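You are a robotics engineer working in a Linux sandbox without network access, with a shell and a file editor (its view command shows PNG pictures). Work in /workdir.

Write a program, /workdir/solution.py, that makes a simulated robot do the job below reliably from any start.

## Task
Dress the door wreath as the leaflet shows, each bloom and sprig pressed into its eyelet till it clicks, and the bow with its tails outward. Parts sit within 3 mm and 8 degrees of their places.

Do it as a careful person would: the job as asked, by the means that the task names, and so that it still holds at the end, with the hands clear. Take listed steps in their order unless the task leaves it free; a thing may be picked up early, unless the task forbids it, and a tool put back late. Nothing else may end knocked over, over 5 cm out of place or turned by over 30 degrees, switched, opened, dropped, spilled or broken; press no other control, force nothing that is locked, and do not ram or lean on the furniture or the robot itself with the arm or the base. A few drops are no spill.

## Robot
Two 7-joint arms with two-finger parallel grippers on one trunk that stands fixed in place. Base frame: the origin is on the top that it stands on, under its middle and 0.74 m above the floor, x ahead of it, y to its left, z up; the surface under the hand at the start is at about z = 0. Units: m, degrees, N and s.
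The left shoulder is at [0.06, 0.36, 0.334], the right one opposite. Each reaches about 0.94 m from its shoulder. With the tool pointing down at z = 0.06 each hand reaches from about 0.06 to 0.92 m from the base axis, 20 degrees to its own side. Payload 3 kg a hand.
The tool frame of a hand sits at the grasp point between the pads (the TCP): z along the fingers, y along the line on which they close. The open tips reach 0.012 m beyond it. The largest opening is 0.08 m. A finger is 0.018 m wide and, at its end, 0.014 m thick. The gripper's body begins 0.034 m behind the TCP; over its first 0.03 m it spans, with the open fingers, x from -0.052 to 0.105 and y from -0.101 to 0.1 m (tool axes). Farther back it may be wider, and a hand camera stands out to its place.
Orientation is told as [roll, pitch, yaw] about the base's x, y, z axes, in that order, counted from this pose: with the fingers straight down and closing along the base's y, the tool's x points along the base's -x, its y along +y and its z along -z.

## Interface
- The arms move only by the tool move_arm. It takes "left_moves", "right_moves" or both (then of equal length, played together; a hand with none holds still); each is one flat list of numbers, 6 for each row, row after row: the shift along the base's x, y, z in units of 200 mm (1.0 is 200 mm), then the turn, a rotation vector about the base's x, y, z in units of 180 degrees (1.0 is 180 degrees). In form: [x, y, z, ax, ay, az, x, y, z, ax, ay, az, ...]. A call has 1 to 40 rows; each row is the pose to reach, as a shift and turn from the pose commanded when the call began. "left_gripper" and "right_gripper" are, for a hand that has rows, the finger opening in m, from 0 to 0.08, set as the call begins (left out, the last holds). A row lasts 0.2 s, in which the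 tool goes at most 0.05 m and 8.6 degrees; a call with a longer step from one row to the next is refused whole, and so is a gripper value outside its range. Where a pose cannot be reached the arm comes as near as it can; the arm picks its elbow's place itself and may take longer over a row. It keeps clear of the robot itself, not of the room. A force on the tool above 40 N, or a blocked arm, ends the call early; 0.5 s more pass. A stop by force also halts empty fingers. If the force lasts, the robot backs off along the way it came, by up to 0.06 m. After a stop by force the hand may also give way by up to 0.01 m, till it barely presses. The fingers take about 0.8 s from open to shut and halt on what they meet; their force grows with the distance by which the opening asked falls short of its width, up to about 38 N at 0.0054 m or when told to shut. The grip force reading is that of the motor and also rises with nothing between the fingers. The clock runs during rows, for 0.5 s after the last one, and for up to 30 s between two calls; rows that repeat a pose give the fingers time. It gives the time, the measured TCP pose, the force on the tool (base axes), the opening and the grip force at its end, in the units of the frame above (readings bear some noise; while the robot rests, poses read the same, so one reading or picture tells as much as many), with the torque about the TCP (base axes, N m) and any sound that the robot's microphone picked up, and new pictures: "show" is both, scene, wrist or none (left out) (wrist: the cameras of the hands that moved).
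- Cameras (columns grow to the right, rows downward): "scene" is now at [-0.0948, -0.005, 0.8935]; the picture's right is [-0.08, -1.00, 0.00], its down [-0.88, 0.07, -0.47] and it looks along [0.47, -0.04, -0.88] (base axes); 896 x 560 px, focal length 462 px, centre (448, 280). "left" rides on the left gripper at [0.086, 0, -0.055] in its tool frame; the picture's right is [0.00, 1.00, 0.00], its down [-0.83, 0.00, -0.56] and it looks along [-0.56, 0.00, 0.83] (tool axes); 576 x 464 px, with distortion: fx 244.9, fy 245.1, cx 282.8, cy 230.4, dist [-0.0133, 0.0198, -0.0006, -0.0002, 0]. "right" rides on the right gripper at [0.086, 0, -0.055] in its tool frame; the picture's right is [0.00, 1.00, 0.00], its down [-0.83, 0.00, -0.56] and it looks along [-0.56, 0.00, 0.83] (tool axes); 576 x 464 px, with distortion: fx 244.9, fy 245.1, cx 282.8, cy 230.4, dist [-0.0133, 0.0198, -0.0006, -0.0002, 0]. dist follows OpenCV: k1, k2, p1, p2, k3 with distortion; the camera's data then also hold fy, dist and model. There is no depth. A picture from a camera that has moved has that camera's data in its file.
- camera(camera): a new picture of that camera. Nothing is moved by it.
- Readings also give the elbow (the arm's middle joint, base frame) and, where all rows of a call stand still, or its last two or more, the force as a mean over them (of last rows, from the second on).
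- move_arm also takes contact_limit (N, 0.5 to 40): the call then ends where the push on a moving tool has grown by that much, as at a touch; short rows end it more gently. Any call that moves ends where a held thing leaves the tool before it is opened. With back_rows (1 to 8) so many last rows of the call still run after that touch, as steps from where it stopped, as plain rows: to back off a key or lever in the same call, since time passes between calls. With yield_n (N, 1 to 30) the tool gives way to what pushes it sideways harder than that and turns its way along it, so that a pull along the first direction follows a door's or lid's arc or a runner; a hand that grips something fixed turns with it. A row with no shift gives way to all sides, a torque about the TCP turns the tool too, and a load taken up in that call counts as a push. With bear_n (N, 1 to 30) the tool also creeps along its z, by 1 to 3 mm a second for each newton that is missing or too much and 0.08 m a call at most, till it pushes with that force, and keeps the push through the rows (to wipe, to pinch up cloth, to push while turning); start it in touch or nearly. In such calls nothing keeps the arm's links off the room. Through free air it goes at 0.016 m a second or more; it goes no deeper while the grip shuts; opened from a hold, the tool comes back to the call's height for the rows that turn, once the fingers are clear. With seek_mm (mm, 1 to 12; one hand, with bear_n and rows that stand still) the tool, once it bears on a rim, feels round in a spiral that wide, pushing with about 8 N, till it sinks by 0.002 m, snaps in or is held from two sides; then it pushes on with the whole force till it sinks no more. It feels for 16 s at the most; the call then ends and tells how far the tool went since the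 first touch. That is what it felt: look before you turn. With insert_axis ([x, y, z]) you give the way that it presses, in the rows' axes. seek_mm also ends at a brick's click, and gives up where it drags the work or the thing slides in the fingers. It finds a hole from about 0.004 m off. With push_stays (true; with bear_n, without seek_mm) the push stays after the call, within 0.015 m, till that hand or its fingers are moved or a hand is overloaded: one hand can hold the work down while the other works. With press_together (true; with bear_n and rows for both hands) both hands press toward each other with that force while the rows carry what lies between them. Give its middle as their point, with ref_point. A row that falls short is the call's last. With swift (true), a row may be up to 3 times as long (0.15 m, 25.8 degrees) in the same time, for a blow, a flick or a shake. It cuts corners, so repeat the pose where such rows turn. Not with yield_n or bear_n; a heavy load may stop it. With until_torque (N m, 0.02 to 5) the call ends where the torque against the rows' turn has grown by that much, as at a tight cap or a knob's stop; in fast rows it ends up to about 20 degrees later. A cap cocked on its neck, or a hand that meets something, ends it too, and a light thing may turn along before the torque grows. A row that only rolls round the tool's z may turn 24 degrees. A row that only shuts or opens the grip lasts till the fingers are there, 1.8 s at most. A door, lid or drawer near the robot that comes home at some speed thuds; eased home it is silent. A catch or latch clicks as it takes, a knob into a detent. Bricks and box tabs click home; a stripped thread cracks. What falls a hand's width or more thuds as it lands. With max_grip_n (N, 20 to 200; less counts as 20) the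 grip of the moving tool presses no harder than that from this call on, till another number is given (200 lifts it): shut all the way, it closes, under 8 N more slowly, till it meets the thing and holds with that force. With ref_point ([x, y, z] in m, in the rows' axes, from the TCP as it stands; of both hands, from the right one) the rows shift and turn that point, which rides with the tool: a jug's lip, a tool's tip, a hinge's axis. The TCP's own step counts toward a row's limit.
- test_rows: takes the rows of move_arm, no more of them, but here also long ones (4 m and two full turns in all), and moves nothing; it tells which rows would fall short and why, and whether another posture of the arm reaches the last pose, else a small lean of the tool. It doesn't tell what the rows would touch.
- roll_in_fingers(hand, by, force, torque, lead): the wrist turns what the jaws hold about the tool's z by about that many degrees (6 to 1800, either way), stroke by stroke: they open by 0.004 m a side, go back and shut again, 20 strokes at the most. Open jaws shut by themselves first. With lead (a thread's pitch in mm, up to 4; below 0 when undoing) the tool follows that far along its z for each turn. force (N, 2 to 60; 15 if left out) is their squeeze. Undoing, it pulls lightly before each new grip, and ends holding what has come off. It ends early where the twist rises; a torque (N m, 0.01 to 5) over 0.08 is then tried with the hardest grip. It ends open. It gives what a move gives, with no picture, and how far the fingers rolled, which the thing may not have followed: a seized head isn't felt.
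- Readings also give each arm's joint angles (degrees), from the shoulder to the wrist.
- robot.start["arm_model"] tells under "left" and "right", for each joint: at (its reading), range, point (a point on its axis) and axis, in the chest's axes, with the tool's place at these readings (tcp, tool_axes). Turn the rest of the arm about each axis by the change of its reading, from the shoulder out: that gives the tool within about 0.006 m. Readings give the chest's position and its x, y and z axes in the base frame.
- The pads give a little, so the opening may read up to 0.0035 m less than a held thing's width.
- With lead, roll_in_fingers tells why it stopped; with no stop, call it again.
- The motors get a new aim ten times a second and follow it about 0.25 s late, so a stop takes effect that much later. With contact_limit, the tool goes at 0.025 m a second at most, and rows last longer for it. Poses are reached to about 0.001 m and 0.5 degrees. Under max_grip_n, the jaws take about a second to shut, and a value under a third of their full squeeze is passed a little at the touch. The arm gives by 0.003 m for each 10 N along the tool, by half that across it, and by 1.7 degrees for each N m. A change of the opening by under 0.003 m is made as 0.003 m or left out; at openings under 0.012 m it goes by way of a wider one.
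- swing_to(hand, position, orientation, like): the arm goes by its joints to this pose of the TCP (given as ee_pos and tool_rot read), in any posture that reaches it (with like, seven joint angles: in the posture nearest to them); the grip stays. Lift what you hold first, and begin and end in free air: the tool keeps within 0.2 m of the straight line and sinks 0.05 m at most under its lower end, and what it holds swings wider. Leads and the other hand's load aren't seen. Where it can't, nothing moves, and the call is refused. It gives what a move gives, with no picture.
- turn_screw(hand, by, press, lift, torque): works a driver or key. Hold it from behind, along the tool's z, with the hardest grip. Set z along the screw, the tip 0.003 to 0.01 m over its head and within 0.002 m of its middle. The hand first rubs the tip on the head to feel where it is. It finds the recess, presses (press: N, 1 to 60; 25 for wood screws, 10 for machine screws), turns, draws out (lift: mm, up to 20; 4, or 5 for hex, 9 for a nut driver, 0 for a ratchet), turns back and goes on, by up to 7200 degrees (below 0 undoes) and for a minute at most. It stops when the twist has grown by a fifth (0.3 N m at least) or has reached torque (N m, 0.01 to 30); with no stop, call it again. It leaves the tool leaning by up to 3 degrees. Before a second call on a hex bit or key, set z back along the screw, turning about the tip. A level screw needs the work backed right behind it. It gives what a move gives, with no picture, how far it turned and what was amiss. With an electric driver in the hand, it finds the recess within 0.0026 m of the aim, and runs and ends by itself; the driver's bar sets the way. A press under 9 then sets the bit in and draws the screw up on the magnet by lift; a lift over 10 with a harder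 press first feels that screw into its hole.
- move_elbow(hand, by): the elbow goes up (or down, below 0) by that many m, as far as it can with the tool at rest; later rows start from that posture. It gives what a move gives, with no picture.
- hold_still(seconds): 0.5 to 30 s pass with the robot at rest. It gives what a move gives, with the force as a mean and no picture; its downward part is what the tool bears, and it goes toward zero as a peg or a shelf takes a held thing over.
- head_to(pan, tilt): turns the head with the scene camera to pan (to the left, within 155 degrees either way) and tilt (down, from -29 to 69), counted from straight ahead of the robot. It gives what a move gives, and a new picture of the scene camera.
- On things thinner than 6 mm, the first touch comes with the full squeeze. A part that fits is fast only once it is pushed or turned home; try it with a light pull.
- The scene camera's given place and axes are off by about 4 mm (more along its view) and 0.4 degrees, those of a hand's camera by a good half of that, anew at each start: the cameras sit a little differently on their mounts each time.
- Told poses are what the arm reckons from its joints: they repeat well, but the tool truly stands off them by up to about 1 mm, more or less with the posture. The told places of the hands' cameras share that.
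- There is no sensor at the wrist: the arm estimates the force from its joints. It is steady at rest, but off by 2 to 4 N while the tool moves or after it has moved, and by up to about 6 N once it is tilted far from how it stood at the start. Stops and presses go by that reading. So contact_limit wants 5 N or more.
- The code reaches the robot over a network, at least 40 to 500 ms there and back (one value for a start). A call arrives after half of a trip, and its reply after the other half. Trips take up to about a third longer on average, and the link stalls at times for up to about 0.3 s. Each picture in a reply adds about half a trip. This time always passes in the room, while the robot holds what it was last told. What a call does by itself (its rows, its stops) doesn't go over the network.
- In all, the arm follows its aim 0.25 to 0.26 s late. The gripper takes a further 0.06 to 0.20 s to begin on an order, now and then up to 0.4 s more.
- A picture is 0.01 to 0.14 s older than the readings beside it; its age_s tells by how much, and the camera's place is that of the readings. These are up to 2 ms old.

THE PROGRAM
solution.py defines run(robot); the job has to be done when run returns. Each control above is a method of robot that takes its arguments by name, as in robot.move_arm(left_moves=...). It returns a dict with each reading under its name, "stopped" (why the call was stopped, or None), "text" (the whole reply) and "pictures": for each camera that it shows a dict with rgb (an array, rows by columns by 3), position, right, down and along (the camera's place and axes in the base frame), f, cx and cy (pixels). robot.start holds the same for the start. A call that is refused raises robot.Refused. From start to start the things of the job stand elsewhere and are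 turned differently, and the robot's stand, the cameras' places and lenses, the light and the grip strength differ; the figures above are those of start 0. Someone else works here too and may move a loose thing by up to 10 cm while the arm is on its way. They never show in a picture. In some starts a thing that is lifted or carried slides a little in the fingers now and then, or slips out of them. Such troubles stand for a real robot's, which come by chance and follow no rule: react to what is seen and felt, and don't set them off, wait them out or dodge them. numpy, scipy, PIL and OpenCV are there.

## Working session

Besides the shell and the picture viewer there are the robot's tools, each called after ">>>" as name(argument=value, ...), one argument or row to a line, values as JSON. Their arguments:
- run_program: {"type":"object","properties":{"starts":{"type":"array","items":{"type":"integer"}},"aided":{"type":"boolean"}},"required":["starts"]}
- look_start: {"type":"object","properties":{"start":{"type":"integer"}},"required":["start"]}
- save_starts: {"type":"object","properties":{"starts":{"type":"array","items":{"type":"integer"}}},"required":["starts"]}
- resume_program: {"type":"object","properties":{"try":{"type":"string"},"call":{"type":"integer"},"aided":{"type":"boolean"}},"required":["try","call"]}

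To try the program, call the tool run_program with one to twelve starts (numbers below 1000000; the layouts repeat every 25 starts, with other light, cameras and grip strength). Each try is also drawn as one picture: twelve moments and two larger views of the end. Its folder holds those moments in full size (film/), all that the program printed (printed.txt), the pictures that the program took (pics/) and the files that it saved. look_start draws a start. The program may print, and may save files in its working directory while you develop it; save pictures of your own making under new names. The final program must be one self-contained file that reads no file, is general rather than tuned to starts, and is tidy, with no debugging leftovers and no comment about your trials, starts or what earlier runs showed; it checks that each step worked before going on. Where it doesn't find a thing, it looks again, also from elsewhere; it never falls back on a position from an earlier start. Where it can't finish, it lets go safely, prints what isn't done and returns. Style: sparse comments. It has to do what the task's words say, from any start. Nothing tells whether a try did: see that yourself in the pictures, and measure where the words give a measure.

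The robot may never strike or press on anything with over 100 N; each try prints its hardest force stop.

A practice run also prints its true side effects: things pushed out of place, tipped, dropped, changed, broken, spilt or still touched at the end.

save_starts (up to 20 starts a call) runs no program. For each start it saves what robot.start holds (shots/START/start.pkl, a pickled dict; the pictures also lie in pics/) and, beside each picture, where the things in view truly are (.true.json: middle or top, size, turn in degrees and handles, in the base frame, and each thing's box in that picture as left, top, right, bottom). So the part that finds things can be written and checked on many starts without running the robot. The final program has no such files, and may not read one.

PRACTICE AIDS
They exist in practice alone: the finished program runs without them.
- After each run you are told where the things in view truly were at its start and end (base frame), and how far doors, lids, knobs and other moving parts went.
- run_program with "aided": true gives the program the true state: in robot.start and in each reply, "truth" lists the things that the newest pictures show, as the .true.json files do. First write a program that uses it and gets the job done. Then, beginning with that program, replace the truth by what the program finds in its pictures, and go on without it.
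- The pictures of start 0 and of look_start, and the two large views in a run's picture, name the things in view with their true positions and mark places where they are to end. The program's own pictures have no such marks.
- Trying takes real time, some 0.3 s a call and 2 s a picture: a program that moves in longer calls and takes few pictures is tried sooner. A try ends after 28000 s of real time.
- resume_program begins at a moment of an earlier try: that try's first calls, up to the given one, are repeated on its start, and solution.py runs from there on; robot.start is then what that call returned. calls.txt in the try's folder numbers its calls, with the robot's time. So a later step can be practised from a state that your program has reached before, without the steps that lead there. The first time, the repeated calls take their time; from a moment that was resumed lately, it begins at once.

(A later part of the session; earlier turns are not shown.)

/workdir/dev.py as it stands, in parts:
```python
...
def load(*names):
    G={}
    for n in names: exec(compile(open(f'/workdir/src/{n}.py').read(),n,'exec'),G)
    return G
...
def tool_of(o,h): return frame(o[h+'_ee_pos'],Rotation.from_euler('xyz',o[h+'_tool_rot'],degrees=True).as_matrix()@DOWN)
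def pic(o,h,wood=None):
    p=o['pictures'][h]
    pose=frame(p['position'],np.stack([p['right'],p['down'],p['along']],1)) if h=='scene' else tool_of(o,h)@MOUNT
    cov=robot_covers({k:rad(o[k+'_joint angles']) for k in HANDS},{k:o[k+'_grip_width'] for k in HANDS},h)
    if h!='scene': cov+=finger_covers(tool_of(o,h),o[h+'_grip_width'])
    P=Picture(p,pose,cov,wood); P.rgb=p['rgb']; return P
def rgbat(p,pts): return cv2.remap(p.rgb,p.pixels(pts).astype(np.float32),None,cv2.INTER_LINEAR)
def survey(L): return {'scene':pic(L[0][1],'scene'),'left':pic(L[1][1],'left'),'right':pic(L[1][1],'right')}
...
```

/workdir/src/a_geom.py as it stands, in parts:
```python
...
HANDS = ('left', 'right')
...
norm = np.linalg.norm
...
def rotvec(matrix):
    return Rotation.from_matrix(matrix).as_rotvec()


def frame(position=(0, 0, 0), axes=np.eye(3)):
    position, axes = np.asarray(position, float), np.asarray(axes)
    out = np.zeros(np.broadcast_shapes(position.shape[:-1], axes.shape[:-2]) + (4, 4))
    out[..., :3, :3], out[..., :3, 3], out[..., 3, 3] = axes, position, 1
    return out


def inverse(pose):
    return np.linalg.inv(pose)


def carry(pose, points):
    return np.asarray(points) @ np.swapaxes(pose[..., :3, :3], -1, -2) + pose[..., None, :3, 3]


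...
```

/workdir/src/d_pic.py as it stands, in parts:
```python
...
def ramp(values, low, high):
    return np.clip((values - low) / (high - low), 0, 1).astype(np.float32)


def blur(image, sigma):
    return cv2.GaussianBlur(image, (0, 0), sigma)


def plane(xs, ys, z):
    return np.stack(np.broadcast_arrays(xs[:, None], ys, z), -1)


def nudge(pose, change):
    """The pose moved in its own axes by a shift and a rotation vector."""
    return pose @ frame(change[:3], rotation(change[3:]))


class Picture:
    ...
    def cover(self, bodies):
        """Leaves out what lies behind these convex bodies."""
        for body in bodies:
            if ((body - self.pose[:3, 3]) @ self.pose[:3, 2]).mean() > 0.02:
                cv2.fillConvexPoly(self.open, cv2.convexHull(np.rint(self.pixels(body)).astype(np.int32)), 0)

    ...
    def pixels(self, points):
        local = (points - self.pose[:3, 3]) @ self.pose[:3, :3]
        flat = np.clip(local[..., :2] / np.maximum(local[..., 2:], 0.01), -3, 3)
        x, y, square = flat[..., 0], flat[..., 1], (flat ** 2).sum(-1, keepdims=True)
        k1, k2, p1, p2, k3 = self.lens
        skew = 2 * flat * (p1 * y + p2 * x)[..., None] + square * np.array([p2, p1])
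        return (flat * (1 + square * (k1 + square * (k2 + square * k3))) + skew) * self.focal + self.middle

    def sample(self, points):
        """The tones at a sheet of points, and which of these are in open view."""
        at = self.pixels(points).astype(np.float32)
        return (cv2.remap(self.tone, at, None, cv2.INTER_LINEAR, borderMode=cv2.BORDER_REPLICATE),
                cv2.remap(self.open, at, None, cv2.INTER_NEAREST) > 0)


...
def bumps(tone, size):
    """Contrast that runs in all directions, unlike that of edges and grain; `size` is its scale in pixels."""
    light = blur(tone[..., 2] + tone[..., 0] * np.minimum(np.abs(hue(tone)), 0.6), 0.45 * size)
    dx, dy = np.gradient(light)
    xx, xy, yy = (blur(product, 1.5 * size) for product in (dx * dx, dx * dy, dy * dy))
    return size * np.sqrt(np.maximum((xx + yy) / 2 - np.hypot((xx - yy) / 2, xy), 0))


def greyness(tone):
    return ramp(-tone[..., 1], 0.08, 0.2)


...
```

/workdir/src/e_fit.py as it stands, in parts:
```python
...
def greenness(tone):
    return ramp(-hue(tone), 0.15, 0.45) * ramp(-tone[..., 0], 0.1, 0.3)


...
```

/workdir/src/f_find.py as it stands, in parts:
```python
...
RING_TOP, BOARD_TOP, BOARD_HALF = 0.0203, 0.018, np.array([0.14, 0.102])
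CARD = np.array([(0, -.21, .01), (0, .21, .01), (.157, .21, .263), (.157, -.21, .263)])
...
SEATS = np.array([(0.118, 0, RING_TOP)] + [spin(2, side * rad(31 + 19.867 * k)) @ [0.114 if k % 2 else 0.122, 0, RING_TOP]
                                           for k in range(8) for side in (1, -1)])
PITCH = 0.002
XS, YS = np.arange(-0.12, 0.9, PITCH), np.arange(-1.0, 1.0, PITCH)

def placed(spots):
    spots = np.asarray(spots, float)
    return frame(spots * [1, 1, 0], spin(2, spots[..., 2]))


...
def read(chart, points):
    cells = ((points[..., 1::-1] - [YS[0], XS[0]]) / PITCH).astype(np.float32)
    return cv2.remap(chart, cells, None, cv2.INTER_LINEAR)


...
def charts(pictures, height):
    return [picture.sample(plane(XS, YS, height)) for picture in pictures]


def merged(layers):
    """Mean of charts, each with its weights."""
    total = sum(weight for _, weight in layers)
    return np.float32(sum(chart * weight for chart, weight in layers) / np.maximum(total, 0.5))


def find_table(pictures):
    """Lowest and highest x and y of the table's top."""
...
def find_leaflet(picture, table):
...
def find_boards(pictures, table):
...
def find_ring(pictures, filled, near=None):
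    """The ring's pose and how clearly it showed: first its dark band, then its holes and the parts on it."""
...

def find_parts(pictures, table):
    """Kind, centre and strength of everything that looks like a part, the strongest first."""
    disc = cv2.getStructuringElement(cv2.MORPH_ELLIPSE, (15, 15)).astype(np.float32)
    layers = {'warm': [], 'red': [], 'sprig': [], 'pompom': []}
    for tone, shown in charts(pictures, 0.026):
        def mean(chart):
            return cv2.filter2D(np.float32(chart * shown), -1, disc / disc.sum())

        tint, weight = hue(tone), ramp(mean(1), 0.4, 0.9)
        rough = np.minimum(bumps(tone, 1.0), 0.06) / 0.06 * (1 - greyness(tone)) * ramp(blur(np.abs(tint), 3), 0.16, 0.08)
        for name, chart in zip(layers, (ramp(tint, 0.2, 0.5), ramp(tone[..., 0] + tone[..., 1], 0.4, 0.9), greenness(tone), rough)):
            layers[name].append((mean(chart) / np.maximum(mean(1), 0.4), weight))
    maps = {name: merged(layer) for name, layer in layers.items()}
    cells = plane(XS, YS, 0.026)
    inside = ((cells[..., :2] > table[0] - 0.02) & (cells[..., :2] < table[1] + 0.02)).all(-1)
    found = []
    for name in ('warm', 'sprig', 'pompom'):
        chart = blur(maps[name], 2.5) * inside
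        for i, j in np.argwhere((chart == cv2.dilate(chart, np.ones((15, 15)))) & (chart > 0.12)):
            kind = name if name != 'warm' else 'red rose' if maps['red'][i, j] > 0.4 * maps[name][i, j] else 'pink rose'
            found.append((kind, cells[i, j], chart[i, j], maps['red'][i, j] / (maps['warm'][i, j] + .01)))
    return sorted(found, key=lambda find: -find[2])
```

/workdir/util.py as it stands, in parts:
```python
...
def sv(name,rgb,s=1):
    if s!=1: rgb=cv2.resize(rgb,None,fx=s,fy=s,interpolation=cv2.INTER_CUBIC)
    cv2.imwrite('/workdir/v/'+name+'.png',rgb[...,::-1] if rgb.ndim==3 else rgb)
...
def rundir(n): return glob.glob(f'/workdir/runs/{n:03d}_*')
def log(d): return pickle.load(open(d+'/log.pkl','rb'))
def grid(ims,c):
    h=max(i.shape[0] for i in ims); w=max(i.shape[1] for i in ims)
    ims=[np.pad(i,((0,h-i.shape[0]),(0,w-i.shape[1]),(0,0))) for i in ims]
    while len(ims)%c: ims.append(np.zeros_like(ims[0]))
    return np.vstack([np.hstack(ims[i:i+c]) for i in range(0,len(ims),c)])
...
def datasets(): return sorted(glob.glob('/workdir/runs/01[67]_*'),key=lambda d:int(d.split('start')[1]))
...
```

```bash
cd /workdir && python - <<'EOF'
s=open('src/f_find.py').read()
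a=s.index('def find_parts(')
s=s[:a]+'''def on_board(boards, points, margin=0.0):
    inside = np.zeros(np.shape(points)[:-1], bool)
    for board in boards:
        inside |= (np.abs((points - board[:3, 3]) @ board[:3, :2]) < BOARD_HALF + margin).all(-1)
    return inside


def length_of(layers, i, j):
    """Length of the red patch at a cell, in the picture that shows it shortest."""
    lengths = []
    for red, weight in layers:
        window = np.s_[max(i - 30, 0):i + 31, max(j - 30, 0):j + 31]
        _, labels = cv2.connectedComponents(cv2.dilate(np.uint8(red[window] > 0.3), np.ones((3, 3))))
        label = labels[min(i, 30), min(j, 30)]
        if weight[i, j] > 0.95 and label:
            lengths.append(max(cv2.minAreaRect(np.argwhere(labels == label).astype(np.float32))[1]) * PITCH)
    return min(lengths, default=0.0)


def find_parts(pictures, table, boards):
    """Kind, centre and strength of everything that looks like a part, the strongest first."""
    disc = cv2.getStructuringElement(cv2.MORPH_ELLIPSE, (15, 15)).astype(np.float32)
    cells = plane(XS, YS, 0.026)
    over_board = on_board(boards, cells, -0.02)
    layers, reds = {'warm': [], 'red': [], 'sprig': [], 'pompom': []}, []
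    for tone, shown in charts(pictures, 0.026):
        def mean(chart):
            return cv2.filter2D(np.float32(chart * shown), -1, disc / disc.sum())

        tint, share = hue(tone), mean(1)
        rough = np.maximum(ramp(bumps(tone, 1.0), 0.015, 0.05), 0.7 * over_board)
        cream = rough * (1 - greyness(tone)) * ramp(np.abs(blur(tint, 3)), 0.2, 0.1)
        looks = ramp(tint, 0.2, 0.5), ramp(tone[..., 0] + tone[..., 1], 0.4, 0.9), greenness(tone), cream
        for name, chart in zip(layers, looks):
            layers[name].append((mean(chart) / np.maximum(share, 0.4), ramp(share, 0.4, 0.9)))
        reds.append((looks[0], share))
    maps = {name: merged(layer) for name, layer in layers.items()}
    inside = ((cells[..., :2] > table[0] - 0.02) & (cells[..., :2] < table[1] + 0.02)).all(-1)
    found = []
    for name in ('warm', 'sprig', 'pompom'):
        chart = blur(maps[name], 2.5) * inside
        for i, j in np.argwhere((chart == cv2.dilate(chart, np.ones((15, 15)))) & (chart > 0.12)):
            kind = name if name != 'warm' else 'red rose' if maps['red'][i, j] > 0.35 * maps[name][i, j] else 'pink rose'
            found.append(Find(kind, cells[i, j], chart[i, j], length_of(reds, i, j) if kind == 'red rose' else 0))
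    return sorted(found, key=lambda find: -find.strength)


def find_eyelets(picture, ring, seats):
    """Pixels of the open eyelets that show, by seat."""
    steps = np.arange(-55, 56) * 0.0002
    radius = np.hypot(*np.meshgrid(steps[30:-30], steps[30:-30])) - 0.0032
    edge = radius * np.exp(-(radius / 0.0006) ** 2)
    edge = np.float32(np.where(edge > 0, edge / edge[edge > 0].sum(), -edge / edge[edge < 0].sum()))
    found = {}
    for seat in seats:
        sheet = plane(steps, steps, 0.0) + carry(ring, SEATS)[seat]
        tone, shown = picture.sample(sheet)
        scores = cv2.matchTemplate(np.log(np.exp(tone[..., 2]) + 0.06), edge, cv2.TM_CCORR)
        i, j = np.unravel_index(scores.argmax(), scores.shape)
        disc = np.s_[i + 5:i + 46, j + 5:j + 46]
        if 0 < min(i, j) and max(i, j) < 60 and scores[i, j] > 0.2 and shown[disc].all() and abs(hue(tone[disc]).mean() + 0.2) < 0.35:
            found[seat] = picture.pixels(sheet[i + 25, j + 25])
    return found
'''
s=s.replace("PITCH = 0.002\n","Find = namedtuple('Find', 'kind centre strength length')\nPITCH = 0.002\n")
open('src/f_find.py','w').write(s)
EOF
cat > t.py <<'EOF'
from dev import *
for d in datasets():
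    L=log(d);S=survey(L);P=list(S.values())
    tb=find_table(P);lf=find_leaflet(P[0],tb)
    for p in P: p.cover([carry(lf,(CARD-CARD.mean(0))*1.06+CARD.mean(0))])
    B=find_boards(P,tb);ring,fit=find_ring(P,[]);F=find_parts(P,tb,B)
    oth=[f for f in F if f.kind!='pompom']
    print(d[-2:],[round(f.length*1e3) for f in F if f.kind=='red rose'],[round(float(f.strength),2) for f in F if f.kind=='pompom' and abs(norm(f[1][:2]-ring[:2,3])-.116)>.04 and min(norm(f.centre-o.centre) for o in oth)>.036][:6])
# slot
L=[o for t,o in log(rundir(6)[0]) if t=='cal']; x=np.load('cal0.npy')
E=x[12:44].reshape(-1,2)
f=least_squares(lambda v:np.sort(norm(carry(placed(v),SEATS[1:])[:,None,:2]-E[None],axis=-1),1)[:,0],[.3275,.011,np.pi]); ring=placed(f.x); print(f.x,f.fun.max())
ims=[]
for o in L:
    h=list(o['pictures'])[0]; p=pic(o,h,np.float32([.2,.3,5])); p.pose=nudge(p.pose,x[:6] if h=='left' else x[6:12])
    fe=find_eyelets(p,ring,range(1,17)); print(h,len(fe),np.round(np.mean([norm(fe[k]-p.pixels(carry(ring,SEATS)[k])) for k in fe]),2),end='; ')
    g=np.arange(-60,61)*.0002; pts=carry(ring,plane(g+.119,g,RING_TOP))
    if p.sample(pts)[1].all():
        im=cv2.resize(rgbat(p,pts),None,fx=1.5,fy=1.5); im[90,::6]=(255,0,0); im[::6,90]=(255,0,0); ims.append(im)
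m=np.mean(ims,0); print(); print(np.round(m[60:120:2,70:80,1].mean(1))); print(np.round(m[84:88,10:172:4,1].mean(0)))
sv('a',grid(ims[:6]+[m.astype(np.uint8)],7))
EOF
python t.py
```

```text
t0 [78, 42, 44, 40, 40] [0.7, 0.66, 0.65, 0.63, 0.18, 0.17]
t1 [44, 42, 76, 38, 44] [0.75, 0.58, 0.57, 0.56, 0.14]
t3 [44, 76, 42, 40, 42] [0.8, 0.67, 0.67, 0.61, 0.2, 0.19]
t4 [42, 42, 42, 42, 40] [0.76, 0.61, 0.55, 0.54, 0.22, 0.15]
t5 [40, 42, 76, 44, 42] [0.79, 0.65, 0.57, 0.54]
t6 [42, 40, 40, 42, 24] [0.79, 0.57, 0.54, 0.4]
t9 [45, 42, 79, 40, 42] [0.66, 0.65, 0.64, 0.6, 0.17, 0.14]
11 [42, 44, 42, 38, 78] [0.86, 0.86, 0.55, 0.52]
14 [40, 78, 44, 44, 42] [0.86, 0.62, 0.59, 0.57, 0.32, 0.23]
15 [40, 44, 42, 44, 79] [0.71, 0.69, 0.65, 0.6, 0.34, 0.28]
18 [42, 38, 42, 42, 76, 76] [0.6, 0.55, 0.55, 0.55, 0.17, 0.12]
19 [76, 42, 42, 44, 0] [0.61, 0.6, 0.58, 0.42, 0.13]
20 [42, 79, 44, 44, 0] [0.66, 0.61, 0.59, 0.59]
21 [42, 40, 44, 44, 78] [0.81, 0.78, 0.7, 0.68, 0.24, 0.16]
22 [44, 40, 40, 42, 26] [0.58, 0.58, 0.58, 0.56, 0.28, 0.27]
23 [42, 76, 44, 40, 44] [0.84, 0.81, 0.7, 0.65, 0.33, 0.25]
[0.3292 0.0095 3.1322] 0.0002713811638559819
left 16 1.13; left 14 1.73; left 10 1.91; left 13 2.47; left 13 3.03; left 13 1.88; left 12 1.55; left 10 2.12; right 15 1.91; right 14 3.27; right 11 3.52; right 11 3.83; right 13 3.02; right 13 2.26; right 13 3.71; right 11 2.08; 
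[131. 132. 132. 132. 130. 124. 112.  94.  68.  45.  31.  24.  20.  17.  16.  12.  16.  18.  21.  25.  32.  42.  59.  81. 103. 122. 131. 136. 138. 138.]
[142. 135. 120.  91.  56.  27.  18.  16.  16.  16.  17.  17.  17.  17.  17.  18.  18.  18.  17.  18.  13.  18.  18.  18.  18.  18.  18.  17.  18.  18.  18.  30.  51.  75. 104. 127. 134. 133. 132.
 131. 126.]
```

View /workdir/v/a.png

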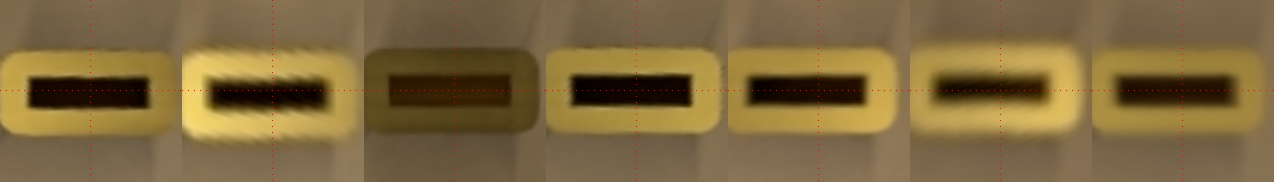

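```bash
cd /workdir && cat > t.py <<'EOF'
from dev import *
for d in datasets()[:4]+rundir(6):
    L=log(d)
    for h in HANDS:
        o=[o for t,o in L if h in o['pictures']][0];p=o['pictures'][h]
        M=inverse(tool_of(o,h)@MOUNT)@frame(p['position'],np.stack([p['right'],p['down'],p['along']],1))
        print(d[-8:],h,np.round(M[:3,3]*1e3,2),np.round(np.degrees(rotvec(M[:3,:3])),2),p['f'],p['cx'],p['cy'])
print(np.load('cal0.npy')[:12]*1e3)
for t,o in log(rundir(8)[0])[:3]: print(t,o['stopped'],list(o)[-8:])
EOF
python t.py; grep -m6 -i "snap\|heard" runs/008_start0/printed.txt; grep -i -m3 "seek\|felt\|sank" runs/007_start0/printed.txt
```

```text
6_start0 left [-0.62  1.04  0.58] [-0.06  0.01  0.07] 244.9 282.8 230.4
6_start0 right [-2.25  0.92 -0.14] [ 0.01 -0.01  0.07] 244.9 282.8 230.4
7_start1 left [0.98 0.1  0.19] [-0.03  0.02 -0.05] 244.9 282.8 230.4
7_start1 right [1.21 0.89 0.19] [-0.08 -0.02  0.01] 244.9 282.8 230.4
6_start3 left [0.68 0.25 0.18] [ 0.   -0.14  0.01] 244.9 282.8 230.4
6_start3 right [-0.27  1.51  0.51] [ 0.05 -0.19 -0.03] 244.9 282.8 230.4
6_start4 left [ 0.28 -1.06 -0.2 ] [ 0.11  0.06 -0.1 ] 244.9 282.8 230.4
6_start4 right [ 1.22 -0.8  -0.63] [ 0.08  0.02 -0.06] 244.9 282.8 230.4
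6_start0 left [-0.3   0.98  0.86] [ 0.04 -0.02  0.06] 244.9 282.8 230.4
6_start0 right [-2.2   0.96  0.36] [0.01 0.03 0.03] 244.9 282.8 230.4
[ 1.8875  0.6334  2.5751  2.6689  0.6785 -0.6188  2.585   0.7832  4.8682 -4.0072  0.1242 -1.7773]
hover None ['right_joint angles', 'right_elbow', "left joints allow a turn about the tool's z of", 'chest position', 'chest axes', 'head pan, tilt', 'truth', 'pictures']
relax None ['right_joint angles', 'right_elbow', "left joints allow a turn about the tool's z of", 'chest position', 'chest axes', 'head pan, tilt', 'truth', 'pictures']
pull None ['right_joint angles', 'right_elbow', "left joints allow a turn about the tool's z of", 'chest position', 'chest axes', 'head pan, tilt', 'truth', 'pictures']
   ! push ['heard: snap']
   ! push ['heard: snap']
   ! push ['heard: snap']
STOP seek stopped in row 10 (left hand): it sank and bears again, or is held from two sides; the commanded pose is now the measured one
```

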